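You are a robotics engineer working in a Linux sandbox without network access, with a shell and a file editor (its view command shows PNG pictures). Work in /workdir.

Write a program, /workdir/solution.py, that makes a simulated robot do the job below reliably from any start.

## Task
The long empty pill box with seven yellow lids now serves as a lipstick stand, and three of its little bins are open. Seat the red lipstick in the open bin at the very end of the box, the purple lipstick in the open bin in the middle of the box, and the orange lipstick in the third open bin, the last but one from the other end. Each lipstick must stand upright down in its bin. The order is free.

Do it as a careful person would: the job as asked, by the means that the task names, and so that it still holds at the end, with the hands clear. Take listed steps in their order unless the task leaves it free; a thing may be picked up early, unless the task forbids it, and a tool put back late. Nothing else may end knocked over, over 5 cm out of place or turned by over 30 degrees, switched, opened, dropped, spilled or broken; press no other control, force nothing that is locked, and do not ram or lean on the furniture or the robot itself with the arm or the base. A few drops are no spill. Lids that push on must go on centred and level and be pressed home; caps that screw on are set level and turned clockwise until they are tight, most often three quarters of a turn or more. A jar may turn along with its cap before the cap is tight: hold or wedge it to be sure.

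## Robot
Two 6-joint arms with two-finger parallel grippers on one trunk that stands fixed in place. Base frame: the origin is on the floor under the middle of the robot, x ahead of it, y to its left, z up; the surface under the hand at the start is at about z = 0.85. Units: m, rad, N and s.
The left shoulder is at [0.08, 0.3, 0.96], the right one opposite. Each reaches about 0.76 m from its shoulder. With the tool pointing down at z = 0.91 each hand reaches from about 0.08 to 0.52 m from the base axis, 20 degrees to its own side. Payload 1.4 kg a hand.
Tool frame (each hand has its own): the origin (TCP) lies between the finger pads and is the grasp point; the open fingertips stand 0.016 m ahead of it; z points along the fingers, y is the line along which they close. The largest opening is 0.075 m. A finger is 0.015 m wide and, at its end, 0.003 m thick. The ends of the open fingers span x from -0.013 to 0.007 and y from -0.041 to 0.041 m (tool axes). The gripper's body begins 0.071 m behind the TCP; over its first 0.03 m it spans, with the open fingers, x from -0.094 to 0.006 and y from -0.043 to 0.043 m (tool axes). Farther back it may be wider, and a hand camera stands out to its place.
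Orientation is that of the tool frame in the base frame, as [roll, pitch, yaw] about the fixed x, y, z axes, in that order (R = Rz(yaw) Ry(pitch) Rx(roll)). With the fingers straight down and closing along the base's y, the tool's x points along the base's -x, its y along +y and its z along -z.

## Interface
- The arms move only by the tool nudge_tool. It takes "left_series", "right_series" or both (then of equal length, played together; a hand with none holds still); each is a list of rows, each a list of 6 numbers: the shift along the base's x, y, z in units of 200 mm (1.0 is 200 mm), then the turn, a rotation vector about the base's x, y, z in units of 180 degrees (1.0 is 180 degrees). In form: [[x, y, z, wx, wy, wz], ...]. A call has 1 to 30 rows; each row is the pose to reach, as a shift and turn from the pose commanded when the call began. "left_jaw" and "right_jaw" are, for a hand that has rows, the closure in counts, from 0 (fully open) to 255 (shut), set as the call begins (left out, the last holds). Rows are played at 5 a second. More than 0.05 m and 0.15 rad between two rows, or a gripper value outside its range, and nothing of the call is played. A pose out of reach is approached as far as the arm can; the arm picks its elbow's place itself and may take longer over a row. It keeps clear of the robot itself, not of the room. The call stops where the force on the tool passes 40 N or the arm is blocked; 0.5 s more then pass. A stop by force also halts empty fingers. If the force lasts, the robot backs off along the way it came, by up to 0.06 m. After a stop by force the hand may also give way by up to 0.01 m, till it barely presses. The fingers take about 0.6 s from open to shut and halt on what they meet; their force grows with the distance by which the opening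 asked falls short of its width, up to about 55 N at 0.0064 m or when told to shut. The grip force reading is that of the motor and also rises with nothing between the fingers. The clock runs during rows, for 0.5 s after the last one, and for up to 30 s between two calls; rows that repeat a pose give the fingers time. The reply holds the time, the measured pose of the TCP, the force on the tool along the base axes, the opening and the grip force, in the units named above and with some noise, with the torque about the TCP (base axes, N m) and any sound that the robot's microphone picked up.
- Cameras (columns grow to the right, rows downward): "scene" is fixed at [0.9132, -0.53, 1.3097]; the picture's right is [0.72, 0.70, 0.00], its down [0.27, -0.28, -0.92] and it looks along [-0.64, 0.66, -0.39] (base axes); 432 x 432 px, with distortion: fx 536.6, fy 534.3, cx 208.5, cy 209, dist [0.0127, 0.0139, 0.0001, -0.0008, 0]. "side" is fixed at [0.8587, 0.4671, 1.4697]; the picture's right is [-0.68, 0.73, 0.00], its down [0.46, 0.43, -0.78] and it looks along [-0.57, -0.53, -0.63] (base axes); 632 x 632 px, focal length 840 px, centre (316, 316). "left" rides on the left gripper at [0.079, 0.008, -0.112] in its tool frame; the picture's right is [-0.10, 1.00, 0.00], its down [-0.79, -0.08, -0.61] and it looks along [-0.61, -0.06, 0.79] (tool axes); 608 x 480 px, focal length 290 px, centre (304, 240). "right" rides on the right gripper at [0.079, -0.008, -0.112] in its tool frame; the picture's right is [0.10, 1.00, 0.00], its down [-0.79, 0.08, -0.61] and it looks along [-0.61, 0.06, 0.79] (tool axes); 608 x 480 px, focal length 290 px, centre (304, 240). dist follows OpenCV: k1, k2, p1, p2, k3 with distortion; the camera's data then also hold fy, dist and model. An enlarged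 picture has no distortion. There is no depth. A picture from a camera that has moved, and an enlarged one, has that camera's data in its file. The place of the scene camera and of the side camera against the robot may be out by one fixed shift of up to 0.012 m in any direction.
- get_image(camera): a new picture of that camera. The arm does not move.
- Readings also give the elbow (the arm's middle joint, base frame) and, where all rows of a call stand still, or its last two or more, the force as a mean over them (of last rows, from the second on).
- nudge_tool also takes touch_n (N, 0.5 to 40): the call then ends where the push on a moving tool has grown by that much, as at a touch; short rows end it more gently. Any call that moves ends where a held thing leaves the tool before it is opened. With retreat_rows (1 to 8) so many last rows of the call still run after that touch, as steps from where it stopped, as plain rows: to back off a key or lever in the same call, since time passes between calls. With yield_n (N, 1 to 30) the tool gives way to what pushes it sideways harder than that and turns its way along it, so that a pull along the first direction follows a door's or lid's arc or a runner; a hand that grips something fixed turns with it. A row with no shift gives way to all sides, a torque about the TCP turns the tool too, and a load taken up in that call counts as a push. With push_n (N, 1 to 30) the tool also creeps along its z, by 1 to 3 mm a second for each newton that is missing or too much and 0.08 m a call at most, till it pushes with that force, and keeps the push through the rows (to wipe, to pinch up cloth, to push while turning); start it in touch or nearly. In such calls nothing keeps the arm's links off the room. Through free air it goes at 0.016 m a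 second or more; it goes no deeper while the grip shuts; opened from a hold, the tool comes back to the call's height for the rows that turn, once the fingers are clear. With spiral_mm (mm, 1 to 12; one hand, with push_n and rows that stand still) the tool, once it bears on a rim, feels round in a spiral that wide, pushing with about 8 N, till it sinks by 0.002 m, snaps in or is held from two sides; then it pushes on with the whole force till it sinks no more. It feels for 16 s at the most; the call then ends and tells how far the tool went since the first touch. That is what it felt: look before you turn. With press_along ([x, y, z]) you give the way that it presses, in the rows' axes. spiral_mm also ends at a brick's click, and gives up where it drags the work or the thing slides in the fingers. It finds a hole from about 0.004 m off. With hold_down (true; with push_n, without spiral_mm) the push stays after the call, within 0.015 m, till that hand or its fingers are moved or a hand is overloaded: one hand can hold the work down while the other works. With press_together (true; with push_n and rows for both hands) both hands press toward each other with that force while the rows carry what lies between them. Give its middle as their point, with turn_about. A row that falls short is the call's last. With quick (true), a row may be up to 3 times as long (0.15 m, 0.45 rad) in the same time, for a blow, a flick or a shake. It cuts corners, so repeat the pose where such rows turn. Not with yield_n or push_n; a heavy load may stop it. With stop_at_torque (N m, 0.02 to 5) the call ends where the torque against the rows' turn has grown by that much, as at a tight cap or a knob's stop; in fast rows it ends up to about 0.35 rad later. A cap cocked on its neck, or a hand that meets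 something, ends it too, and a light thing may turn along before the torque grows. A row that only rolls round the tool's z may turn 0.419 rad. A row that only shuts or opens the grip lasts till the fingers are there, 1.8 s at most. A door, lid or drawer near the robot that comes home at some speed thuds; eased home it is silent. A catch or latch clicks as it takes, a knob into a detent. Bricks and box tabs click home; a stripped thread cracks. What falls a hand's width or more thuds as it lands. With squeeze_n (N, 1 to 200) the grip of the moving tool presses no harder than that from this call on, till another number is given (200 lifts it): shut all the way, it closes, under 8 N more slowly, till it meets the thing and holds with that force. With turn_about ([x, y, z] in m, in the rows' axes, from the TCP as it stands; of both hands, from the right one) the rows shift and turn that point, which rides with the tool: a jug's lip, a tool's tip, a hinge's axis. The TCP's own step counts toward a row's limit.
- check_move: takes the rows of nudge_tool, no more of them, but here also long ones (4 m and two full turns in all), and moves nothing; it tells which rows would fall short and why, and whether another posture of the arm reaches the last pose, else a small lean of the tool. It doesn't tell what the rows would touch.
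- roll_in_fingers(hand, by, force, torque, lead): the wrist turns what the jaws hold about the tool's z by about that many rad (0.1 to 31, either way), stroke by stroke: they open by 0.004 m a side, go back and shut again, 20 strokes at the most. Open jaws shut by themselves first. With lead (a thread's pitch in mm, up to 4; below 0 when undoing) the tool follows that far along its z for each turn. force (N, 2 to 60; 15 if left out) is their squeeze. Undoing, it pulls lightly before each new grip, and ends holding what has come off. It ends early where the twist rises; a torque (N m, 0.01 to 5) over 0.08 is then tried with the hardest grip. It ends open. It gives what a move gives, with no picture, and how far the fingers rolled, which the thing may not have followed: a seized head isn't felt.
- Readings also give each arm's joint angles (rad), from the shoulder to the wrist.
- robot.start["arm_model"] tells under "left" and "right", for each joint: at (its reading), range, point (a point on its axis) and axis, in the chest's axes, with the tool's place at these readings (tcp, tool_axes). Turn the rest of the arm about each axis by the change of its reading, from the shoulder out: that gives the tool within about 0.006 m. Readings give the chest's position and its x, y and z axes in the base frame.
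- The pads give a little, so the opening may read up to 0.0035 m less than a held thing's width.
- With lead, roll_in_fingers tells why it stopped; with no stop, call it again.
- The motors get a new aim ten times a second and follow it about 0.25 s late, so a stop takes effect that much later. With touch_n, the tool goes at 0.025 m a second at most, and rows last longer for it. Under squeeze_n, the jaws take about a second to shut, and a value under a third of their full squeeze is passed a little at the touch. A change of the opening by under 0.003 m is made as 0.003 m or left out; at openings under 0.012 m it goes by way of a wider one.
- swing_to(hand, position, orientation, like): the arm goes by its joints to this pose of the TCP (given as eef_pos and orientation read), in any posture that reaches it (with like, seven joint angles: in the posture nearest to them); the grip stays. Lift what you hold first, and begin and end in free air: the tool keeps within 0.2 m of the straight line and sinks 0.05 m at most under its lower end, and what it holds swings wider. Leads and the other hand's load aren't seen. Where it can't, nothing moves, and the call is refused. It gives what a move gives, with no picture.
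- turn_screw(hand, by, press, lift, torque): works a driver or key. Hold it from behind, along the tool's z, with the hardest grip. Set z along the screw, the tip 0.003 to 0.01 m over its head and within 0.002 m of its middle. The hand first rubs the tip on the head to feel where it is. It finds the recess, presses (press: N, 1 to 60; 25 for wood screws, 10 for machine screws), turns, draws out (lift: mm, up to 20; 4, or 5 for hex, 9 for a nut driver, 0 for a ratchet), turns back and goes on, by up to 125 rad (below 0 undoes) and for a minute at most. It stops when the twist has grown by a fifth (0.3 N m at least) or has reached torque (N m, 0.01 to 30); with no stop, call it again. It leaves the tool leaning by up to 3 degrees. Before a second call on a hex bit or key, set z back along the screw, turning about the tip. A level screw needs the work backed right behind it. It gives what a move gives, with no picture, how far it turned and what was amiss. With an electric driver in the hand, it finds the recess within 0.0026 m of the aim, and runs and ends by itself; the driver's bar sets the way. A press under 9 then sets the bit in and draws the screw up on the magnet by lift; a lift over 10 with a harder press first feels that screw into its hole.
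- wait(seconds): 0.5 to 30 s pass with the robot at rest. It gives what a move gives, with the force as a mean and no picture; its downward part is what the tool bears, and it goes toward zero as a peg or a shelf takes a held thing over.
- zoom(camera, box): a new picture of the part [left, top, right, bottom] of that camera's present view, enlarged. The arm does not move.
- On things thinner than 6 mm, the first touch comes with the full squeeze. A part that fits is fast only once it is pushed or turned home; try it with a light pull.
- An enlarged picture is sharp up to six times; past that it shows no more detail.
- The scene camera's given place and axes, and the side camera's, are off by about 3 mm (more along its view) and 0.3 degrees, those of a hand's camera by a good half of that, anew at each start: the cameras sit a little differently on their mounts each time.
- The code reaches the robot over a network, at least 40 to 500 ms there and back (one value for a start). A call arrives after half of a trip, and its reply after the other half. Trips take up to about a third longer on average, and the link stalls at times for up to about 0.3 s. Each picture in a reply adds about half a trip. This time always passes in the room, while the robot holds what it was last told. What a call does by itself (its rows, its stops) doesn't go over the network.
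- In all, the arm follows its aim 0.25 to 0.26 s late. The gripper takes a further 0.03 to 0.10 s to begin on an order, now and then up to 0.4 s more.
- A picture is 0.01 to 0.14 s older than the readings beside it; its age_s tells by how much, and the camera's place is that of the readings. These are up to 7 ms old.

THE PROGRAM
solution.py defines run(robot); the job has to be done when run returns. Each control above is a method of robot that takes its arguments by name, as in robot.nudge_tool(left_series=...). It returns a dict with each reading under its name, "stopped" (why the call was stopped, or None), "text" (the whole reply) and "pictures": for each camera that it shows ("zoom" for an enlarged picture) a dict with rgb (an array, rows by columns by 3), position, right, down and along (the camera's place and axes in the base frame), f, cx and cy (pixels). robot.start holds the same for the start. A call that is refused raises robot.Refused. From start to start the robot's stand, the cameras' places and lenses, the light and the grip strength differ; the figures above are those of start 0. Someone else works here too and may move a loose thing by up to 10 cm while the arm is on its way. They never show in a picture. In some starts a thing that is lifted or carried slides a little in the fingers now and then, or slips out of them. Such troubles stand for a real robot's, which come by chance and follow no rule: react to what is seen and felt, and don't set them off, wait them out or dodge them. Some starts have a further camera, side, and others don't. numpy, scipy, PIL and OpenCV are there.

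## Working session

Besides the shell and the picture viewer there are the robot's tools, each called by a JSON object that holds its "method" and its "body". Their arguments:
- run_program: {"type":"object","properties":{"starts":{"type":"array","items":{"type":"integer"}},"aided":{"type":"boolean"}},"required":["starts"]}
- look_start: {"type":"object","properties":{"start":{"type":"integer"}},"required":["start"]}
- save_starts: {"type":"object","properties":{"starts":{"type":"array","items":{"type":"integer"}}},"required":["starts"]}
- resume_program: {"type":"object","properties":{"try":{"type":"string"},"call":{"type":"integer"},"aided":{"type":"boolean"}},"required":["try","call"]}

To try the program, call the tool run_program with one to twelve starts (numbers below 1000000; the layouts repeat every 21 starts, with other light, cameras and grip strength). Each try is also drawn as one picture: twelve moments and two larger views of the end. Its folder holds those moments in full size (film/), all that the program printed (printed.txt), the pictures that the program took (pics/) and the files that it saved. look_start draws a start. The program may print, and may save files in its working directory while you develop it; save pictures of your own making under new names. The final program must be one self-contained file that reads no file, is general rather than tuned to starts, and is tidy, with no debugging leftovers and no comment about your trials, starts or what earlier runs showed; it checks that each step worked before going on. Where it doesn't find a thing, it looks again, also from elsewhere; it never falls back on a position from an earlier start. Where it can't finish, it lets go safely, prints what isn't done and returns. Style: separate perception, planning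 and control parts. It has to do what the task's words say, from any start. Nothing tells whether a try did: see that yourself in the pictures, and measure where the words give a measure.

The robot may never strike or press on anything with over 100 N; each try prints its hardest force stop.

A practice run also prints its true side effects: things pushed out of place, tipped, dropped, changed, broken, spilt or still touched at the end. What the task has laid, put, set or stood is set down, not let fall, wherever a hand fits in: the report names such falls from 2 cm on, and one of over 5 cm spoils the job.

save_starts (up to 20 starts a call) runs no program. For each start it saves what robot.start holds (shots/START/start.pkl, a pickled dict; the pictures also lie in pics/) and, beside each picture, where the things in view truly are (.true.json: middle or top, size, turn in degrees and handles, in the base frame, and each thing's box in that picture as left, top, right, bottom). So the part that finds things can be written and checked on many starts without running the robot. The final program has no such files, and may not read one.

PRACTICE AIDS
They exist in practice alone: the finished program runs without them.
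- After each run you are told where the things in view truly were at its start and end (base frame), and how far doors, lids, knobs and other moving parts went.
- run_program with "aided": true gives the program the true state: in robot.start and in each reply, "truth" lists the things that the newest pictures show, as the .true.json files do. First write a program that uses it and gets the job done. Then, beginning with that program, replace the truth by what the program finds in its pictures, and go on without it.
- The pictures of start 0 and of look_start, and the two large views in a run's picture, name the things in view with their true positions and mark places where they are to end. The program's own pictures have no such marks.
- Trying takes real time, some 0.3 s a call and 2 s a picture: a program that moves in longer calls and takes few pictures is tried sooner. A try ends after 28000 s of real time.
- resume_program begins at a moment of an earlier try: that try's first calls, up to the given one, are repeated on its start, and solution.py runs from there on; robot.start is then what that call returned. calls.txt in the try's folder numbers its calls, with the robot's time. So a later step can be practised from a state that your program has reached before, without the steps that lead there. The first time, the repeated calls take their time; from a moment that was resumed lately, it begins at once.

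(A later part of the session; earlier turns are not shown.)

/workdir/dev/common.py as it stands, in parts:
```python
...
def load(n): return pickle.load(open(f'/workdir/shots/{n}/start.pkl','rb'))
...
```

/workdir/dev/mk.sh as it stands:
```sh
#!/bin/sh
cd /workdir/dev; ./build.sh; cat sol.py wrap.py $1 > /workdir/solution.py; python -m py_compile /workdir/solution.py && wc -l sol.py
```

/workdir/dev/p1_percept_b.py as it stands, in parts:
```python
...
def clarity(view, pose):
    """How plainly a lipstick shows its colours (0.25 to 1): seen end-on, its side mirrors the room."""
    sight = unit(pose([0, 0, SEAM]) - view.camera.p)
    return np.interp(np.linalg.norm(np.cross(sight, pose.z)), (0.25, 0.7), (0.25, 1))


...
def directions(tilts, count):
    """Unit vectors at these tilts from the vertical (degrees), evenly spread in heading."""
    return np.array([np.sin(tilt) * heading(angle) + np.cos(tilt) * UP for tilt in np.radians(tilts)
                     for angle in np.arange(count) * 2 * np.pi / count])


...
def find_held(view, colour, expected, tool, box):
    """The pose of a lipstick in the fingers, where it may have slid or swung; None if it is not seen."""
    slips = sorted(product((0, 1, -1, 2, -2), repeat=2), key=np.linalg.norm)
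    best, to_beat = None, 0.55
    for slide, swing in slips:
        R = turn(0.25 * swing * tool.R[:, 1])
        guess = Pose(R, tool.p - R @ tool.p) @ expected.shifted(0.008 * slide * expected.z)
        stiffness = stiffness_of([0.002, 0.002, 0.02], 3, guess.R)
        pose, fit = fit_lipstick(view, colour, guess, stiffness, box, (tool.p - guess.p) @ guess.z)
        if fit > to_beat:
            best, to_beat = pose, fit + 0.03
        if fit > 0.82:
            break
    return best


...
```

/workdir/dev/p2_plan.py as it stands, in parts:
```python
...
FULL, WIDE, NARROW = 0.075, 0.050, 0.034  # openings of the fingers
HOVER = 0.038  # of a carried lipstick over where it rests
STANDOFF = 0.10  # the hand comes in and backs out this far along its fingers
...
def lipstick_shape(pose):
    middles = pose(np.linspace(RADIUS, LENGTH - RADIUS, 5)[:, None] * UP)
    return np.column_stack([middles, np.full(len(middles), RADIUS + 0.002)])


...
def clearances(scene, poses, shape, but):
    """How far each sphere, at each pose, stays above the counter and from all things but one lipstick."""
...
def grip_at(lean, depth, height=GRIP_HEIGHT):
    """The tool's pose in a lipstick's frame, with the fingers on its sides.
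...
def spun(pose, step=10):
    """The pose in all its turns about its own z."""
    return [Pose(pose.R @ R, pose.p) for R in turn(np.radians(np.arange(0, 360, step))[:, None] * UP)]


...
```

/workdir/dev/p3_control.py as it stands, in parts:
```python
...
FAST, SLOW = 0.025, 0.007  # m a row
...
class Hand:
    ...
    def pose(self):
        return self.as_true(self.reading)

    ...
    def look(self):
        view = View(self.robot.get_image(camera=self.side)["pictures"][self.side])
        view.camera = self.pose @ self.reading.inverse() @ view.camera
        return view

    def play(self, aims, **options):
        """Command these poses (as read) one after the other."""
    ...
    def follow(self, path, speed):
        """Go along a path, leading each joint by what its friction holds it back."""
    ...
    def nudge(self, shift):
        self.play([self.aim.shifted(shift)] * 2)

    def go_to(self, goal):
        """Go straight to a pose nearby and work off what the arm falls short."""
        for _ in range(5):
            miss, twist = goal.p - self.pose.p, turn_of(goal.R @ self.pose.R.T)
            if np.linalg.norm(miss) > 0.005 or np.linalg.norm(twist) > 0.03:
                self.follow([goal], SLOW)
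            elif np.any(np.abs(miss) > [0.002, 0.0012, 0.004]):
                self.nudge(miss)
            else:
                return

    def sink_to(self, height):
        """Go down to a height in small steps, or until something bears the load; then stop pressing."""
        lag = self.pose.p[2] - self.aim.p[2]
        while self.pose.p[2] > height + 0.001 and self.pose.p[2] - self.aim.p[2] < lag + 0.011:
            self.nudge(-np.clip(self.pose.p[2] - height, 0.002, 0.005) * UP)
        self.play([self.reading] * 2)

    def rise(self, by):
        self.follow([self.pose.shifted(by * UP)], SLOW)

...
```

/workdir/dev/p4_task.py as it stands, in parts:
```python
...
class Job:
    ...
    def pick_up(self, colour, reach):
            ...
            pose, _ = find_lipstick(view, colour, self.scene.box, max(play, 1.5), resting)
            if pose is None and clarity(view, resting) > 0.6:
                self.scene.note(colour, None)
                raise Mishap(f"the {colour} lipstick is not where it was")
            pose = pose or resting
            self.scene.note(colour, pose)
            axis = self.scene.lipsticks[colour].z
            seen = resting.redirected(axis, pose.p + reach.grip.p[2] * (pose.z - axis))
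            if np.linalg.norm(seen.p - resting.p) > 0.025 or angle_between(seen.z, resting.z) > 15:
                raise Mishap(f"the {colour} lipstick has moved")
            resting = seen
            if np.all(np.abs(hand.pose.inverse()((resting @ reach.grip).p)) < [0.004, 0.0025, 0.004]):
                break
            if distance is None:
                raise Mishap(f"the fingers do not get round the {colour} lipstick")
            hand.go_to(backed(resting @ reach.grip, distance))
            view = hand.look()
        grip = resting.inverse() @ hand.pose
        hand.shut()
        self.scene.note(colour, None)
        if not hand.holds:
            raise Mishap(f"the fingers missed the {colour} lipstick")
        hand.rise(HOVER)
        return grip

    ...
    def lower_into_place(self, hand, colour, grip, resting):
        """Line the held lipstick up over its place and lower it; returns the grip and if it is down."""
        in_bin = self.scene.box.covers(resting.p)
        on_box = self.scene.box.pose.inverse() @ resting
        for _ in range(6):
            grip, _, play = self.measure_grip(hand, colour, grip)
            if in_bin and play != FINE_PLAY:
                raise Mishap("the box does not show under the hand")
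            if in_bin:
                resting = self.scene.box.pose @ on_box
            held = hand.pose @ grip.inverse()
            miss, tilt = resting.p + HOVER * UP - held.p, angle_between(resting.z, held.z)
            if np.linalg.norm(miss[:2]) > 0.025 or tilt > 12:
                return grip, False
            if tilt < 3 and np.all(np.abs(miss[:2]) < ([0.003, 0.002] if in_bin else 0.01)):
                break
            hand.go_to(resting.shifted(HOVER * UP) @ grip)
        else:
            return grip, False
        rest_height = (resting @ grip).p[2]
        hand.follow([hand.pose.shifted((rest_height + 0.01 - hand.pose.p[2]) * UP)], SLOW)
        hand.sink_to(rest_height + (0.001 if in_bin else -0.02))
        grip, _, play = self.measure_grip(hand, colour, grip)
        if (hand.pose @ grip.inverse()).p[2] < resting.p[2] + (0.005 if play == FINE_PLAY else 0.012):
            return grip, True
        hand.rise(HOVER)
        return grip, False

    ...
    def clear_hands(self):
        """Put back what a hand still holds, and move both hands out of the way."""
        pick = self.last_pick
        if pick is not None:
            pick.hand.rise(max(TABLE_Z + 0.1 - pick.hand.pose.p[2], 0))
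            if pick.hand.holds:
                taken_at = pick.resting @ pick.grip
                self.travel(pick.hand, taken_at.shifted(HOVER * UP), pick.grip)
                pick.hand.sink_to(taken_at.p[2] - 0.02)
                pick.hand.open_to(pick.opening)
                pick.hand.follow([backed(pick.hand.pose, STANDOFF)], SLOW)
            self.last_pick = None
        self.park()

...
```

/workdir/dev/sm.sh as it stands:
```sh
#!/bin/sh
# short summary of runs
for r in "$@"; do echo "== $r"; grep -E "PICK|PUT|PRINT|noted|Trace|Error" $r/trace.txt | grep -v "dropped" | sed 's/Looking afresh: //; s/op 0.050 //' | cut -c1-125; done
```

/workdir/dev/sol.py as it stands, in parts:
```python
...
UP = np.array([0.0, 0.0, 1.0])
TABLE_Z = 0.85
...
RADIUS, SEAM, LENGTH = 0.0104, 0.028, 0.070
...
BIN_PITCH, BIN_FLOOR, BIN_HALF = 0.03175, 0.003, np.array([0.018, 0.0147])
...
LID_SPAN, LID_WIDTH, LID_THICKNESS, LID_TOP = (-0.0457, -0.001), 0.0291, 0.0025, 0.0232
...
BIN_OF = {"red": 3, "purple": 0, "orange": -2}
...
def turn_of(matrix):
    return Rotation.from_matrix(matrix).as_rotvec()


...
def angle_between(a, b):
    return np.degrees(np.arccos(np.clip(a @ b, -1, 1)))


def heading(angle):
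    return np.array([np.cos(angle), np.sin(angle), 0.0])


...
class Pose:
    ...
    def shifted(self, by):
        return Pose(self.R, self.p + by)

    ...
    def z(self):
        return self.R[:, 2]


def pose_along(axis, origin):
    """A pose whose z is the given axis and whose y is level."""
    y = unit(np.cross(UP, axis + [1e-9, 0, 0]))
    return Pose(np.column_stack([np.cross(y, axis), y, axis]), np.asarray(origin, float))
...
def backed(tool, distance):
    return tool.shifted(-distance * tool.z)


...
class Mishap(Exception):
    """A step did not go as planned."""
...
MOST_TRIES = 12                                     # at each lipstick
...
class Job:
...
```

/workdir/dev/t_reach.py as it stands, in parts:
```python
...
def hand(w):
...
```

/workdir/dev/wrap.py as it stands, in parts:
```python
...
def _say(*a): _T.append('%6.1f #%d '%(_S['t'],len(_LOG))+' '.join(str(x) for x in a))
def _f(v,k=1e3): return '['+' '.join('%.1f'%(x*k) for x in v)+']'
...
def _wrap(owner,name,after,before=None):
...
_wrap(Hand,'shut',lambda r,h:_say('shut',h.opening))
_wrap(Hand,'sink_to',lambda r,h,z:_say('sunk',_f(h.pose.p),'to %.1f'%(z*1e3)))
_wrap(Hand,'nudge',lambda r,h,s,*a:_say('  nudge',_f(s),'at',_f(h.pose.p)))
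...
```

View /workdir/view/v.png

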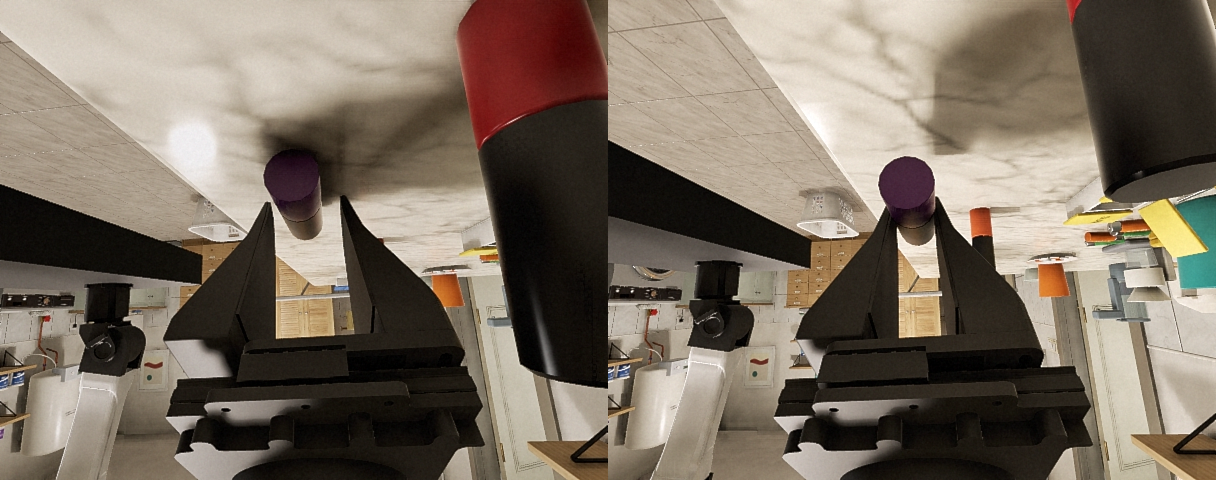

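```bash
cd /workdir/dev; python - <<'E'
s=open('p1_percept_b.py').read()
s=s.replace('''    slips = sorted(product((0, 1, -1, 2, -2), repeat=2), key=np.linalg.norm)
    best, to_beat = None, 0.55
    for slide, swing in slips:
''','''    steps = (0, 1, -1, 2, -2)
    swings = steps if clarity(view, expected) > 0.5 else (0,)
    best, to_beat = None, 0.55
    for slide, swing in sorted(product(steps, swings), key=np.linalg.norm):
''')
open('p1_percept_b.py','w').write(s)
s=open('p3_control.py').read()
a=s.index('    def go_to(');b=s.index('    def rise(')
s=s[:a]+'''    def relax(self):
        """Stop pressing on whatever the hand has met."""
        self.play([self.reading] * 2)

    def go_to(self, goal):
        """Go straight to a pose nearby and work off what the arm falls short; False if it is held up."""
        last_gap = np.inf
        for _ in range(5):
            miss, twist = goal.p - self.pose.p, turn_of(goal.R @ self.pose.R.T)
            gap = np.linalg.norm(miss)
            if gap > max(0.005, last_gap - 0.001):
                self.relax()
                return False
            if gap > 0.005 or np.linalg.norm(twist) > 0.03:
                self.follow([goal], SLOW)
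            elif np.any(np.abs(miss) > [0.002, 0.0012, 0.004]):
                self.nudge(miss)
            else:
                break
            last_gap = gap
        return True

    def lower_to(self, height, beyond):
        """Go down to a height and on by up to beyond, in small steps, until something bears the load."""
        self.rise(height + 0.01 - self.pose.p[2])
        lowest, lag = height - beyond, self.pose.p[2] - self.aim.p[2]
        while self.pose.p[2] > lowest + 0.001 and self.pose.p[2] - self.aim.p[2] < lag + 0.011:
            self.nudge(-np.clip(self.pose.p[2] - lowest, 0.002, 0.005) * UP)
        self.relax()

'''+s[b:]
open('p3_control.py','w').write(s)
s=open('p4_task.py').read()
s=s.replace('''        rest_height = (resting @ grip).p[2]
        hand.follow([hand.pose.shifted((rest_height + 0.01 - hand.pose.p[2]) * UP)], SLOW)
        hand.sink_to(rest_height + (0.001 if in_bin else -0.02))
''','''        hand.lower_to((resting @ grip).p[2], -0.001 if in_bin else 0.02)
''')
s=s.replace('''pick.hand.sink_to(taken_at.p[2] - 0.02)''','''pick.hand.lower_to(taken_at.p[2], 0.02)''')
s=s.replace('''resting.p) > 0.025 or angle_between(seen.z''','''resting.p) > 0.03 or angle_between(seen.z''')
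s=s.replace('''            hand.go_to(backed(resting @ reach.grip, distance))
            view = hand.look()
''','''            goal = backed(resting @ reach.grip, distance)
            if not hand.go_to(goal) and goal.p[2] < TABLE_Z + 0.03:
                # Fingertips that have met the counter are as far round a lying lipstick as they get.
                short = hand.pose.p - goal.p
                if np.all(np.abs(short - 0.008 * UP) < 0.005):
                    resting = resting.shifted(short[2] * UP)
                    break
            view = hand.look()
''')
open('p4_task.py','w').write(s)
s=open('wrap.py').read()
s=s.replace("_wrap(Hand,'sink_to',lambda r,h,z:","_wrap(Hand,'relax',lambda r,h:_say('  relax',_f(h.pose.p)))\n_wrap(Hand,'lower_to',lambda r,h,z,b:")
open('wrap.py','w').write(s)
E
grep -l "slid .* -[12][0-9]\.[0-9]\] " ../runs/01[1235]_*/trace.txt; grep -B3 -A12 "slid \[2.7 1.5 -26.2" ../runs/01[1235]_*/trace.txt -h | cut -c1-150
```

```text
(no output)
```

```bash
cd /workdir; grep -E "held.*slid', '\[[^]]* -[12][0-9]\.[0-9]\]" runs/01[1235]_*/trace.txt | cut -c1-150; f=$(grep -l -- "-26.2\]" runs/01[1235]_*/trace.txt | head -1); grep -B8 -A16 -- "1.5 -26.2\]" $f | cut -c1-140
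```

```text
runs/013_start51/trace.txt:  79.1 #40   held purple ('[586.5 50.7 875.5]', '[2.0 -1.8 57.2]', 'slid', '[5.1 -0.0 -16.4]', '2.6')
runs/013_start53/trace.txt:  37.3 #20   held red ('[500.0 124.7 861.4]', '[0.9 -3.1 57.2]', 'slid', '[2.7 1.5 -26.2]', '3.0')
runs/013_start54/trace.txt: 108.0 #56   held orange ('[483.1 -77.9 864.7]', '[-5.0 -1.7 57.1]', 'slid', '[4.9 -0.2 -20.4]', '6.0')
  28.4 #14   follow left to [462.9 129.4 932.1] miss [0.2 1.4 -0.9] [0.0 0.1 0.0] op 50.0
  28.4 #15   lip red ('[492.6 124.0 848.6]', '[0.2 -0.2 57.3]', '0.98')
  30.9 #16   follow left to [492.8 123.8 900.6] miss [0.4 0.9 0.1] [0.0 0.0 0.1] op 50.0
  30.9 #17   lip red ('[494.0 124.7 847.2]', '[0.1 -0.1 57.3]', '0.99')
  35.2 #18 shut 0.0194
  37.3 #19   follow left to [495.3 122.0 939.9] miss [-0.1 0.7 0.8] [0.1 0.0 0.1] op 19.4
  37.3 #20   box ('[594.1 4.0 849.4]', '[-0.4 -0.1 -0.6]', '0.87')
  37.3 #20   error left [8.3 0.2 5.8] [-0.5 -2.9 -1.2]
  37.3 #20   held red ('[500.0 124.7 861.4]', '[0.9 -3.1 57.2]', 'slid', '[2.7 1.5 -26.2]', '3.0')
  37.3 #20   lip purple ('[498.8 -1.4 843.3]', '[2.4 -4.1 57.1]', '0.87')
  37.3 #20   lip orange None
  37.3 #20 PUT red left lean 47 th 47 az -13 at [594.9 99.9 853.0] ax [-0.0 0.0 1.0] op 0.050 sc 3.49
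  41.3 #21   follow left to [589.1 100.8 970.4] miss [1.5 0.2 0.2] [-0.3 0.1 0.3] op 19.4
  41.3 #22   box ('[594.0 5.2 849.2]', '[0.1 -0.2 0.0]', '0.94')
  41.3 #22   error left [8.3 0.2 6.5] [-0.6 -2.7 -1.2]
  41.3 #22   held red ('[593.5 99.2 891.2]', '[0.7 -0.7 57.3]', 'slid', '[0.4 -0.8 -0.3]', '0.7')
  43.5 #23   follow left to [587.5 100.6 942.6] miss [0.1 -0.5 -0.8] [0.0 -0.0 -0.1] op 19.4
  44.4 #24   nudge [-0.0 -0.0 -5.0] at [587.5 101.4 937.4]
  45.4 #25   nudge [-0.0 -0.0 -3.8] at [587.3 101.1 933.5]
  46.4 #26 sunk [587.0 100.6 933.7] to 933.6
  46.4 #27   box ('[593.4 4.2 849.9]', '[-0.0 -0.0 -0.1]', '0.91')
  46.4 #27   error left [8.3 0.2 6.6] [-0.6 -2.6 -1.2]
  46.4 #27   held red ('[593.2 100.3 853.6]', '[1.8 -1.4 57.3]', 'slid', '[0.2 1.1 -0.4]', '1.3')
  46.4 #27 LET_GO
  52.7 #29   follow left to [516.5 117.1 1002.3] miss [-1.5 0.8 -2.4] [0.1 0.4 -0.1] op 50.4
```

```bash
cd /workdir/dev; python - <<'E'
s=open('p1_percept_b.py').read()
s=s.replace('''    steps = (0, 1, -1, 2, -2)
    swings = steps if clarity(view, expected) > 0.5 else (0,)
''','''    swings = range(-2, 3) if clarity(view, expected) > 0.5 else [0]
''').replace("sorted(product(steps, swings), key","sorted(product(range(-3, 3), swings), key")
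open('p1_percept_b.py','w').write(s)
s=open('p2_plan.py').read()
s=s.replace("HOVER = 0.038  # of a carried lipstick over where it rests","HOVER = 0.044  # of a carried lipstick over where it rests")
open('p2_plan.py','w').write(s)
E
cat > x_awk.py <<'E'

_dest,_grips,_move=destinations,grips_for,Job.move;_todo={};MOST_TRIES=16
def _m(s,colour):
    global destinations,grips_for
    if not _todo:
        k=int(s.robot.start['pictures']['scene']['rgb'].sum())
        for i,c in enumerate(BIN_OF): _todo[c]=SCEN[(i+k)%len(SCEN)]
    sc=_todo.get(colour)
    if sc and colour in s.scene.lipsticks:
        seat=s.scene.box.seat(colour)
        try:
            if s.scene.lipsticks[colour].z[2]>.9:
                def d0(scene,hands,c):
                    sh=lipstick_shape(pose_along(UP,np.zeros(3)))
                    for tol in (10,35,65,180):
                        P=[pose_along(a,seat([x,y,RADIUS-BIN_FLOOR])-.035*a) for a in directions([90],24) for x in (-.10,-.13,-.16) for y in (-.04,0,.04) if np.degrees(np.arccos(min(abs(a[1]),1)))<tol]
                        yield [t for p in P if clearances(scene,[p],sh,c)[1].min()>.03 for t in spun(p,180)]
                destinations=d0;grips_for=lambda p:[([grip_at(l,.012) for l in(-45,50,55)],WIDE)];return _move(s,colour)
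            _todo[colour]=None;_say('PRINT scenario',colour,sc)
            def d1(scene,hands,c):
                seat=scene.box.seat(c)
                if sc=='wall': P=[pose_along(seat.R@[0,w,0],seat([-.034,-w*.035,RADIUS-BIN_FLOOR])) for w in(1,-1)]
                if sc=='cap': P=[pose_along(seat.R@heading(a),seat([-.06,0,RADIUS-BIN_FLOOR]-.035*heading(a))) for a in(.1,-.1)]
                if sc=='lids': P=[pose_along(seat.R@[0,w,0],scene.box.pose([-.006,.048-w*.035,RADIUS+LID_TOP])) for w in(1,-1)]
                yield [t for p in P for t in spun(p,45)]
            destinations=d1
            if sc!='cap': grips_for=lambda p:list(_grips(p))[-1:]
            _move(s,colour)
        finally: destinations,grips_for=_dest,_grips
        raise Mishap('scenario %s laid'%sc)
    return _move(s,colour)
Job.move=_m
SCEN=['wall',None,'wall']
E
./mk.sh x_awk.py
```

```text
1320 sol.py
```

{"method": "run_program", "body": {"starts": [55,56]}}

```text
start 55: the program ran to its end; ended at 1016 s after 472 calls; force stops 0; side effects: none; picture: runs/016_start55/film.png
truly, at the start (base frame, m): red lipstick middle [0.53, 0.12, 0.882], turned -90.0 degrees; monday cell of the morning pill box top [0.63, 0.095, 0.853], turned -90.0 degrees; purple lipstick middle [0.53, 0.0, 0.882], turned -90.0 degrees; thursday cell of the morning pill box top [0.63, 0.0, 0.853], turned -90.0 degrees; orange lipstick middle [0.53, -0.12, 0.882], turned -90.0 degrees; saturday cell of the morning pill box top [0.63, -0.063, 0.853], turned -90.0 degrees; lipstick cap middle [0.53, 0.12, 0.899], turned -90.0 degrees; lipstick cap middle [0.53, -0.12, 0.899], turned -90.0 degrees; oils drawer middle [0.621, 0.314, 0.716], slid to 0.0 (shut 0.0, open 0.312); cuticle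 pusher middle [0.705, 0.298, 0.854], turned -86.0 degrees; sunday lid of the morning pill box middle [0.627, -0.095, 0.872], turned to -0.0 degrees (shut 0.0, open 115.0); battery drawer middle [0.621, -0.164, 0.716], slid to 0.0 (shut 0.0, open 0.312); monday lid of the evening pill box middle [0.516, -0.605, 0.872], turned to -0.0 degrees (shut 0.0, open 115.0); lipstick cap middle [0.53, 0.0, 0.899], turned -90.0 degrees; rechargeable battery middle [0.722, -0.259, 0.857], turned 80.0 degrees; tuesday lid of the morning pill box middle [0.627, 0.064, 0.872], turned to -0.0 degrees (shut 0.0, open 115.0)
truly, at the end (base frame, m): red lipstick middle [0.645, 0.094, 0.885], turned -72.0 degrees; monday cell of the morning pill box top [0.645, 0.094, 0.853], turned -91.0 degrees; purple lipstick middle [0.64, -0.002, 0.885], turned -75.0 degrees; thursday cell of the morning pill box top [0.642, -0.001, 0.853], turned -91.0 degrees; orange lipstick middle [0.477, -0.095, 0.86], turned 179.0 degrees; saturday cell of the morning pill box top [0.641, -0.064, 0.853], turned -91.0 degrees; lipstick cap middle [0.477, -0.113, 0.86], turned 179.0 degrees; lipstick cap middle [0.645, 0.094, 0.902], turned -72.0 degrees; sunday lid of the morning pill box middle [0.637, -0.096, 0.872], turned to -0.0 degrees (shut 0.0, open 115.0); cuticle pusher middle [0.705, 0.298, 0.854], turned -86.0 degrees; monday lid of the morning pill box middle [0.676, 0.094, 0.892], turned to 115.0 degrees (shut 0.0, open 115.0); tuesday lid of the morning pill box middle [0.64, 0.063, 0.872], turned to -0.0 degrees (shut 0.0, open 115.0); rechargeable battery middle [0.722, -0.259, 0.857], turned 80.0 degrees; rechargeable battery middle [0.722, -0.199, 0.857], turned -82.0 degrees; saturday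 lid of the morning pill box middle [0.672, -0.065, 0.892], turned to 115.0 degrees (shut 0.0, open 115.0); rechargeable battery middle [0.738, -0.291, 0.857], turned -70.0 degrees
truly, parts that move: oils drawer slides from 0 (shut) to 312 (open) mm: 0 at the start, 0 to 0 on the way, 0 at the end; sunday lid of the morning pill box turns from 0 (shut) to 115 (open) degrees: -0 at the start, -0 to -0 on the way, -0 at the end; battery drawer slides from 0 (shut) to 312 (open) mm: 0 at the start, 0 to 0 on the way, 0 at the end; monday lid of the evening pill box turns from 0 (shut) to 115 (open) degrees: -0 at the start, -0 to -0 on the way, -0 at the end; tuesday lid of the morning pill box turns from 0 (shut) to 115 (open) degrees: -0 at the start, -0 to -0 on the way, -0 at the end; monday lid of the morning pill box turns from 0 (shut) to 115 (open) degrees: 115 at the start, 115 to 115 on the way, 115 at the end; saturday lid of the morning pill box turns from 0 (shut) to 115 (open) degrees: 115 at the start, 115 to 115 on the way, 115 at the end; wednesday lid of the morning pill box turns from 0 (shut) to 115 (open) degrees: -0 at the start, -0 to -0 on the way, -0 at the end
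152 Looking afresh: the orange lipstick does not show where it was set down.
254 Looking afresh: scenario wall laid.
305 Looking afresh: there is no way to take the orange lipstick.
370 Looking afresh: the purple lipstick has moved.
443 Looking afresh: the purple lipstick has moved.
515 Looking afresh: the purple lipstick has moved.
637 Looking afresh: the orange lipstick is not where it was.
749 Looking afresh: the orange lipstick is not where it was.
846 Looking afresh: the orange lipstick is not where it was.
912 Looking afresh: the orange lipstick is not where it was.
965 Looking afresh: the orange lipstick is not to be seen.
1012 Looking afresh: the orange lipstick is not to be seen.
1016 Not seated: orange.

start 56: the program ran to its end; ended at 967 s after 471 calls; force stops 0; side effects: none; picture: runs/016_start56/film.png
truly, at the start (base frame, m): red lipstick middle [0.48, 0.12, 0.882], turned -90.0 degrees; monday cell of the morning pill box top [0.58, 0.095, 0.853], turned -90.0 degrees; purple lipstick middle [0.48, 0.0, 0.882], turned -90.0 degrees; thursday cell of the morning pill box top [0.58, 0.0, 0.853], turned -90.0 degrees; orange lipstick middle [0.48, -0.12, 0.882], turned -90.0 degrees; saturday cell of the morning pill box top [0.58, -0.063, 0.853], turned -90.0 degrees; lipstick cap middle [0.48, 0.12, 0.899], turned -90.0 degrees; lipstick cap middle [0.48, -0.12, 0.899], turned -90.0 degrees; oils drawer middle [0.571, 0.314, 0.716], slid to 0.0 (shut 0.0, open 0.312); cuticle pusher middle [0.655, 0.298, 0.854], turned -86.0 degrees; sunday lid of the morning pill box middle [0.577, -0.095, 0.872], turned to -0.0 degrees (shut 0.0, open 115.0); battery drawer middle [0.571, -0.164, 0.716], slid to 0.0 (shut 0.0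, open 0.312); monday lid of the morning pill box middle [0.611, 0.095, 0.892], turned to 115.0 degrees (shut 0.0, open 115.0); tuesday lid of the morning pill box middle [0.577, 0.064, 0.872], turned to -0.0 degrees (shut 0.0, open 115.0); monday lid of the evening pill box middle [0.466, -0.605, 0.872], turned to -0.0 degrees (shut 0.0, open 115.0); lipstick cap middle [0.48, 0.0, 0.899], turned -90.0 degrees
truly, at the end (base frame, m): red lipstick middle [0.594, 0.094, 0.885], turned -26.0 degrees; monday cell of the morning pill box top [0.592, 0.092, 0.853], turned -89.0 degrees; purple lipstick middle [0.591, -0.003, 0.885], turned 138.0 degrees; thursday cell of the morning pill box top [0.593, -0.003, 0.853], turned -89.0 degrees; orange lipstick middle [0.489, -0.112, 0.86], turned 179.0 degrees; saturday cell of the morning pill box top [0.593, -0.066, 0.853], turned -89.0 degrees; lipstick cap middle [0.488, -0.129, 0.86], turned 179.0 degrees; lipstick cap middle [0.594, 0.094, 0.902], turned -26.0 degrees; sunday lid of the morning pill box middle [0.59, -0.098, 0.872], turned to -0.0 degrees (shut 0.0, open 115.0); cuticle pusher middle [0.655, 0.298, 0.854], turned -86.0 degrees; rechargeable battery middle [0.672, -0.259, 0.857], turned 80.0 degrees; rechargeable battery middle [0.672, -0.199, 0.857], turned -82.0 degrees; rechargeable battery middle [0.688, -0.291, 0.857], turned -70.0 degrees; monday lid of the morning pill box middle [0.622, 0.093, 0.892], turned to 115.0 degrees (shut 0.0, open 115.0); rechargeable battery middle [0.688, -0.229, 0.857], turned -102.0 degrees; saturday lid of the morning pill box middle [0.624, -0.066, 0.892], turned to 115.0 degrees (shut 0.0, open 115.0)
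truly, parts that move: oils drawer slides from 0 (shut) to 312 (open) mm: 0 at the start, 0 to 0 on the way, 0 at the end; sunday lid of the morning pill box turns from 0 (shut) to 115 (open) degrees: -0 at the start, -0 to -0 on the way, -0 at the end; battery drawer slides from 0 (shut) to 312 (open) mm: 0 at the start, 0 to 0 on the way, 0 at the end; monday lid of the morning pill box turns from 0 (shut) to 115 (open) degrees: 115 at the start, 115 to 115 on the way, 115 at the end; tuesday lid of the morning pill box turns from 0 (shut) to 115 (open) degrees: -0 at the start, -0 to -0 on the way, -0 at the end; monday lid of the evening pill box turns from 0 (shut) to 115 (open) degrees: -0 at the start, -0 to -0 on the way, -0 at the end; saturday lid of the morning pill box turns from 0 (shut) to 115 (open) degrees: 115 at the start, 115 to 115 on the way, 115 at the end; friday lid of the morning pill box turns from 0 (shut) to 115 (open) degrees: -0 at the start, -0 to -0 on the way, -0 at the end
95 Looking afresh: stopped in row 15 (right hand): the held thing left the tool; the commanded pose is now the measured one.
152 Looking afresh: the orange lipstick does not show where it was set down.
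210 Looking afresh: scenario wall laid.
322 Looking afresh: scenario wall laid.
374 Looking afresh: the red lipstick has moved.
544 Looking afresh: the orange lipstick is not where it was.
588 Looking afresh: stopped in row 6 (left hand): the held thing left the tool; the commanded pose is now the measured one.
612 Looking afresh: the orange lipstick is not where it was.
697 Looking afresh: the orange lipstick is not where it was.
722 Looking afresh: the orange lipstick is not where it was.
747 Looking afresh: the orange lipstick is not where it was.
772 Looking afresh: the orange lipstick is not where it was.
797 Looking afresh: the orange lipstick is not where it was.
821 Looking afresh: the orange lipstick is not where it was.
851 Looking afresh: the orange lipstick is not where it was.
880 Looking afresh: the orange lipstick is not where it was.
906 Looking afresh: the orange lipstick is not where it was.
930 Looking afresh: the orange lipstick is not where it was.
955 Looking afresh: the orange lipstick is not where it was.
967 Not seated: orange.
```

```bash
cd /workdir; dev/sm.sh runs/016_start55 runs/016_start56 | grep -v "noted.*\[-*0.0 -*0.0 1.0\]"
```

```text
== runs/016_start55
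  11.4 #6 PICK red left lean 50 th 50 az -10 at [527.0 127.1 850.0] ax [0.0 0.0 1.0] sc 3.48
  32.9 #16 PUT red left lean 49 th 49 az 1 at [624.1 96.9 853.0] ax [-0.0 0.0 1.0] sc 3.29
  51.3 #30 PICK purple right lean -45 th 45 az -30 at [526.7 1.1 850.0] ax [-0.0 0.0 1.0] sc 1.76
  81.6 #42 PUT purple right lean -45 th 45 az 89 at [464.7 72.4 860.4] ax [-0.0 -1.0 0.0] sc 3.05
 105.3 #56 PICK orange right lean 55 th 55 az -0 at [525.3 -101.3 850.0] ax [0.0 -0.0 1.0] sc 3.45
 126.2 #66 PUT orange right lean 55 th 35 az 90 at [470.6 -56.8 860.4] ax [-0.0 -1.0 0.0] sc 1.48
 151.7 #80 PRINT the orange lipstick does not show where it was set down.
 205.2 #104   noted purple [467.5 60.9 860.4] [-0.0 -1.0 -0.0]
 205.2 #104   noted orange [473.9 -59.2 860.4] [-0.0 -1.0 0.0]
 205.2 #104 PRINT scenario purple wall
 205.2 #104 PICK purple left lean 180 th 40 az -0 at [467.5 60.9 860.4] ax [-0.0 -1.0 -0.0] op 0.075 sc 3.42
 231.9 #115 PUT purple left lean -176 th 45 az 0 at [592.0 39.3 860.4] ax [0.0 -1.0 0.0] op 0.075 sc 2.79
 253.9 #130 PRINT scenario wall laid.
 304.9 #153   noted purple [605.1 38.3 860.4] [-0.0 -1.0 -0.0]
 304.9 #153   noted orange [474.0 -58.5 860.4] [-0.0 -1.0 -0.0]
 304.9 #153 PRINT scenario orange wall
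 304.9 #153 PICK orange None
 304.9 #153 PRINT there is no way to take the orange lipstick.
 352.3 #175   noted purple [605.6 37.7 860.4] [-0.0 -1.0 0.0]
 352.3 #175   noted orange [474.0 -58.9 860.4] [-0.0 -1.0 0.0]
 352.3 #175 PICK purple left lean 180 th 40 az -1 at [605.6 37.7 860.4] ax [-0.0 -1.0 0.0] op 0.075 sc 1.39
 370.4 #183 PRINT the purple lipstick has moved.
 424.5 #206   noted purple [605.5 37.9 860.4] [-0.0 -1.0 -0.0]
 424.5 #206   noted orange [474.1 -58.7 860.4] [-0.0 -1.0 0.0]
 424.5 #206 PICK purple left lean 180 th 40 az -1 at [605.5 37.9 860.4] ax [-0.0 -1.0 -0.0] op 0.075 sc 1.44
 442.6 #214 PRINT the purple lipstick has moved.
 497.2 #237   noted purple [605.9 37.6 860.4] [-0.0 -1.0 0.0]
 497.2 #237   noted orange [474.0 -59.2 860.4] [-0.0 -1.0 0.0]
 497.2 #237 PICK purple left lean 180 th 40 az -1 at [605.9 37.6 860.4] ax [-0.0 -1.0 0.0] op 0.075 sc 1.29
 515.2 #245 PRINT the purple lipstick has moved.
 570.2 #268   noted purple [605.5 37.1 860.4] [-0.0 -1.0 0.0]
 570.2 #268   noted orange [474.1 -59.6 860.4] [-0.0 -1.0 0.0]
 570.2 #268 PICK purple left lean 180 th 40 az -1 at [605.5 37.1 860.4] ax [-0.0 -1.0 0.0] op 0.075 sc 1.49
 598.9 #280 PUT purple left lean -170 th 45 az -16 at [536.1 100.9 860.4] ax [-0.3 -1.0 0.0] op 0.075 sc 3.21
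 621.2 #291 PICK orange right lean 55 th 35 az 89 at [474.1 -59.6 860.4] ax [-0.0 -1.0 0.0] sc 1.42
 637.3 #296 PRINT the orange lipstick is not where it was.
 691.0 #320   noted purple [555.4 92.3 860.4] [-0.3 -1.0 -0.0]
 691.0 #320   noted orange [473.7 -59.5 860.4] [-0.0 -1.0 0.0]
 691.0 #320 PICK purple right lean -45 th 45 az 75 at [555.4 92.3 860.4] ax [-0.3 -1.0 -0.0] sc 2.50
 715.5 #334 PUT purple right lean -45 th 45 az -45 at [493.4 -173.4 850.0] ax [0.0 0.0 1.0] sc 1.92
 739.9 #348 PICK orange right lean -50 th 41 az 78 at [473.7 -59.5 860.4] ax [-0.0 -1.0 0.0] sc 1.67
 749.4 #351 PRINT the orange lipstick is not where it was.
 798.2 #374 PICK purple right lean 55 th 55 az -20 at [504.8 -177.8 850.0] ax [-0.0 0.0 1.0] sc 3.36
 817.4 #384 PUT purple right lean 53 th 53 az 20 at [639.7 0.4 853.0] ax [0.0 -0.0 1.0] sc 2.19
 833.2 #393 PICK orange right lean 55 th 35 az 91 at [471.4 -59.2 860.4] ax [0.0 -1.0 0.0] sc 1.59
 846.1 #397 PRINT the orange lipstick is not where it was.
 899.0 #421   noted orange [474.1 -62.4 860.4] [-0.0 -1.0 0.0]
 899.0 #421 PICK orange right lean 55 th 35 az 90 at [474.1 -62.4 860.4] ax [-0.0 -1.0 0.0] sc 1.46
 911.7 #425 PRINT the orange lipstick is not where it was.
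 965.0 #449 PRINT the orange lipstick is not to be seen.
1011.6 #471 PRINT the orange lipstick is not to be seen.
1015.7 #472 PRINT Not seated: orange.
== runs/016_start56
  11.4 #6 PICK red left lean 55 th 55 az 10 at [481.5 124.0 850.0] ax [-0.0 0.0 1.0] sc 3.38
  35.0 #18 PUT red left lean 54 th 36 az -90 at [421.6 103.6 860.4] ax [0.0 1.0 0.0] sc 1.71
  60.4 #31 PICK purple right lean 50 th 50 az 20 at [480.0 -0.5 850.0] ax [-0.0 -0.0 1.0] sc 3.46
  90.3 #43 PUT purple right lean 49 th 49 az 1 at [582.2 4.8 853.0] ax [0.0 0.0 1.0] sc 3.22
  95.3 #44 PRINT stopped in row 15 (right hand): the held thing left the tool; the commanded pose is now the measured one.
 102.1 #50   noted red [424.5 105.9 860.4] [-0.0 1.0 -0.0]
 102.1 #50   noted purple [531.6 -0.9 860.4] [-1.0 -0.1 -0.0]
 102.1 #50 PICK orange right lean 55 th 55 az -10 at [482.8 -118.2 850.0] ax [-0.0 -0.0 1.0] sc 3.39
 124.2 #60 PUT orange right lean 54 th 36 az 89 at [452.2 -65.6 860.4] ax [-0.0 -1.0 0.0] sc 1.50
 152.0 #76 PRINT the orange lipstick does not show where it was set down.
 162.6 #83   noted red [423.6 105.2 860.4] [-0.0 1.0 0.0]
 162.6 #83   noted purple [530.9 -2.1 860.4] [-1.0 -0.1 -0.0]
 162.6 #83   noted orange [453.7 -69.2 860.4] [-0.0 -1.0 0.0]
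 162.6 #83 PRINT scenario red wall
 162.6 #83 PICK red left lean 180 th 30 az 2 at [423.6 105.2 860.4] ax [-0.0 1.0 0.0] op 0.075 sc 3.42
 189.0 #93 PUT red left lean 104 th 44 az -0 at [552.6 57.7 860.4] ax [0.0 1.0 -0.0] op 0.075 sc 2.75
 209.9 #108 PRINT scenario wall laid.
 216.8 #114   noted red [556.9 60.9 860.4] [-0.0 1.0 -0.0]
 216.8 #114   noted purple [530.5 -2.6 860.4] [-1.0 -0.1 -0.0]
 216.8 #114   noted orange [454.6 -69.2 860.4] [-0.0 -1.0 -0.0]
 216.8 #114 PICK purple left lean -45 th 45 az 8 at [530.5 -2.6 860.4] ax [-1.0 -0.1 -0.0] sc 3.17
 244.0 #126 PUT purple left lean -46 th 46 az 31 at [446.5 64.0 850.0] ax [0.0 0.0 1.0] sc 2.20
 269.9 #140 PRINT scenario orange wall
 269.9 #140 PICK orange right lean 180 th 40 az 1 at [452.1 -75.1 860.4] ax [0.0 -1.0 -0.0] op 0.075 sc 3.45
 303.3 #152 PUT orange right lean 1 th 45 az 1 at [552.9 -25.4 860.4] ax [-0.0 -1.0 0.0] op 0.075 sc 2.58
 322.5 #165 PRINT scenario wall laid.
 359.7 #182   noted red [555.9 58.5 860.4] [-0.0 1.0 -0.0]
 359.7 #182   noted orange [554.4 -28.8 860.4] [-0.0 -1.0 0.0]
 359.7 #182 PICK red left lean 180 th 40 az 2 at [555.9 58.5 860.4] ax [-0.0 1.0 -0.0] op 0.075 sc 2.92
 374.5 #188 PRINT the red lipstick has moved.
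 382.3 #194   noted red [554.8 57.0 860.4] [-0.1 1.0 -0.0]
 382.3 #194   noted orange [552.8 -31.1 860.4] [-0.0 -1.0 -0.0]
 382.3 #194 PICK purple right lean 50 th 50 az 20 at [447.9 70.3 850.0] ax [0.0 0.0 1.0] sc 3.44
 411.0 #209 PUT purple right lean 48 th 48 az 9 at [586.5 -1.9 853.0] ax [-0.0 -0.0 1.0] sc 3.25
 429.7 #223 PICK orange right lean 180 th 40 az -0 at [552.8 -31.1 860.4] ax [-0.0 -1.0 -0.0] op 0.075 sc 2.82
 456.0 #237 PUT orange right lean -30 th 45 az 1 at [482.6 -81.7 860.4] ax [-0.0 -1.0 0.0] op 0.075 sc 3.32
 476.1 #250 PICK red left lean 180 th 40 az 2 at [553.1 55.6 860.4] ax [-0.0 1.0 0.0] op 0.075 sc 3.01
 505.2 #261 PUT red left lean 41 th 44 az -1 at [481.5 89.0 860.4] ax [0.0 1.0 0.0] op 0.075 sc 3.34
 526.2 #274 PICK orange right lean 55 th 35 az 92 at [483.0 -78.8 860.4] ax [0.0 -1.0 -0.0] sc 1.10
 544.5 #279 PRINT the orange lipstick is not where it was.
 555.7 #286   noted red [485.1 98.4 860.4] [-0.0 1.0 0.0]
 555.7 #286   noted orange [490.1 -78.9 860.4] [-0.0 -1.0 0.0]
 555.7 #286 PICK red left lean 55 th 35 az -88 at [485.1 98.4 860.4] ax [-0.0 1.0 0.0] sc 1.53
 585.1 #299 PUT red left lean 56 th 56 az -12 at [592.2 85.6 853.0] ax [-0.0 -0.0 1.0] sc 3.46
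 588.2 #300 PRINT stopped in row 6 (left hand): the held thing left the tool; the commanded pose is now the measured one.
 598.9 #307   noted red [492.1 141.7 860.4] [-0.0 1.0 0.0]
 598.9 #307   noted orange [488.6 -81.6 860.4] [-0.0 -1.0 0.0]
 598.9 #307 PICK orange right lean 55 th 35 az 89 at [488.6 -81.6 860.4] ax [-0.0 -1.0 0.0] sc 1.46
 612.3 #311 PRINT the orange lipstick is not where it was.
 623.7 #318   noted red [493.1 143.3 860.4] [-0.0 1.0 -0.0]
 623.7 #318   noted orange [490.0 -79.1 860.4] [-0.0 -1.0 -0.0]
 623.7 #318 PICK red left lean 55 th 35 az -89 at [493.1 143.3 860.4] ax [-0.0 1.0 -0.0] sc 1.17
 651.2 #330 PUT red left lean 52 th 52 az -11 at [591.3 82.7 853.0] ax [-0.0 0.0 1.0] sc 3.47
 681.1 #347 PICK orange right lean 55 th 35 az 89 at [490.0 -79.1 860.4] ax [-0.0 -1.0 -0.0] sc 1.52
 697.4 #352 PRINT the orange lipstick is not where it was.
 709.1 #359   noted orange [492.5 -74.8 860.4] [-0.0 -1.0 0.0]
 709.1 #359 PICK orange right lean 55 th 35 az 89 at [492.5 -74.8 860.4] ax [-0.0 -1.0 0.0] sc 1.49
 722.1 #363 PRINT the orange lipstick is not where it was.
 733.8 #370   noted orange [491.6 -76.2 860.4] [-0.0 -1.0 -0.0]
 733.8 #370 PICK orange right lean 55 th 35 az 89 at [491.6 -76.2 860.4] ax [-0.0 -1.0 -0.0] sc 1.45
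 747.1 #374 PRINT the orange lipstick is not where it was.
 758.9 #381   noted orange [491.4 -76.4 860.4] [-0.0 -1.0 -0.0]
 758.9 #381 PICK orange right lean 55 th 35 az 89 at [491.4 -76.4 860.4] ax [-0.0 -1.0 -0.0] sc 1.48
 772.1 #385 PRINT the orange lipstick is not where it was.
 783.6 #392   noted orange [492.1 -75.2 860.4] [-0.0 -1.0 -0.0]
 783.6 #392 PICK orange right lean 55 th 35 az 89 at [492.1 -75.2 860.4] ax [-0.0 -1.0 -0.0] sc 1.49
 796.8 #396 PRINT the orange lipstick is not where it was.
 808.2 #403   noted orange [490.2 -78.6 860.4] [-0.0 -1.0 -0.0]
 808.2 #403 PICK orange right lean 55 th 35 az 89 at [490.2 -78.6 860.4] ax [-0.0 -1.0 -0.0] sc 1.44
 821.1 #407 PRINT the orange lipstick is not where it was.
 832.8 #414   noted orange [491.5 -76.3 860.4] [-0.0 -1.0 0.0]
 832.8 #414 PICK orange right lean 55 th 35 az 89 at [491.5 -76.3 860.4] ax [-0.0 -1.0 0.0] sc 1.51
 851.4 #422 PRINT the orange lipstick is not where it was.
 863.5 #429   noted orange [491.8 -75.8 860.4] [-0.0 -1.0 -0.0]
 863.5 #429 PICK orange right lean 55 th 35 az 89 at [491.8 -75.8 860.4] ax [-0.0 -1.0 -0.0] sc 1.46
 880.5 #435 PRINT the orange lipstick is not where it was.
 892.7 #442   noted orange [491.7 -75.9 860.4] [-0.0 -1.0 0.0]
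 892.7 #442 PICK orange right lean 55 th 35 az 89 at [491.7 -75.9 860.4] ax [-0.0 -1.0 0.0] sc 1.47
 905.8 #446 PRINT the orange lipstick is not where it was.
 917.4 #453   noted orange [491.9 -75.7 860.4] [-0.0 -1.0 0.0]
 917.4 #453 PICK orange right lean 55 th 35 az 89 at [491.9 -75.7 860.4] ax [-0.0 -1.0 0.0] sc 1.51
 930.4 #457 PRINT the orange lipstick is not where it was.
 942.1 #464   noted orange [491.3 -76.7 860.4] [-0.0 -1.0 0.0]
 942.1 #464 PICK orange right lean 55 th 35 az 89 at [491.3 -76.7 860.4] ax [-0.0 -1.0 0.0] sc 1.44
 955.1 #468 PRINT the orange lipstick is not where it was.
 966.6 #471 PRINT Not seated: orange.
```

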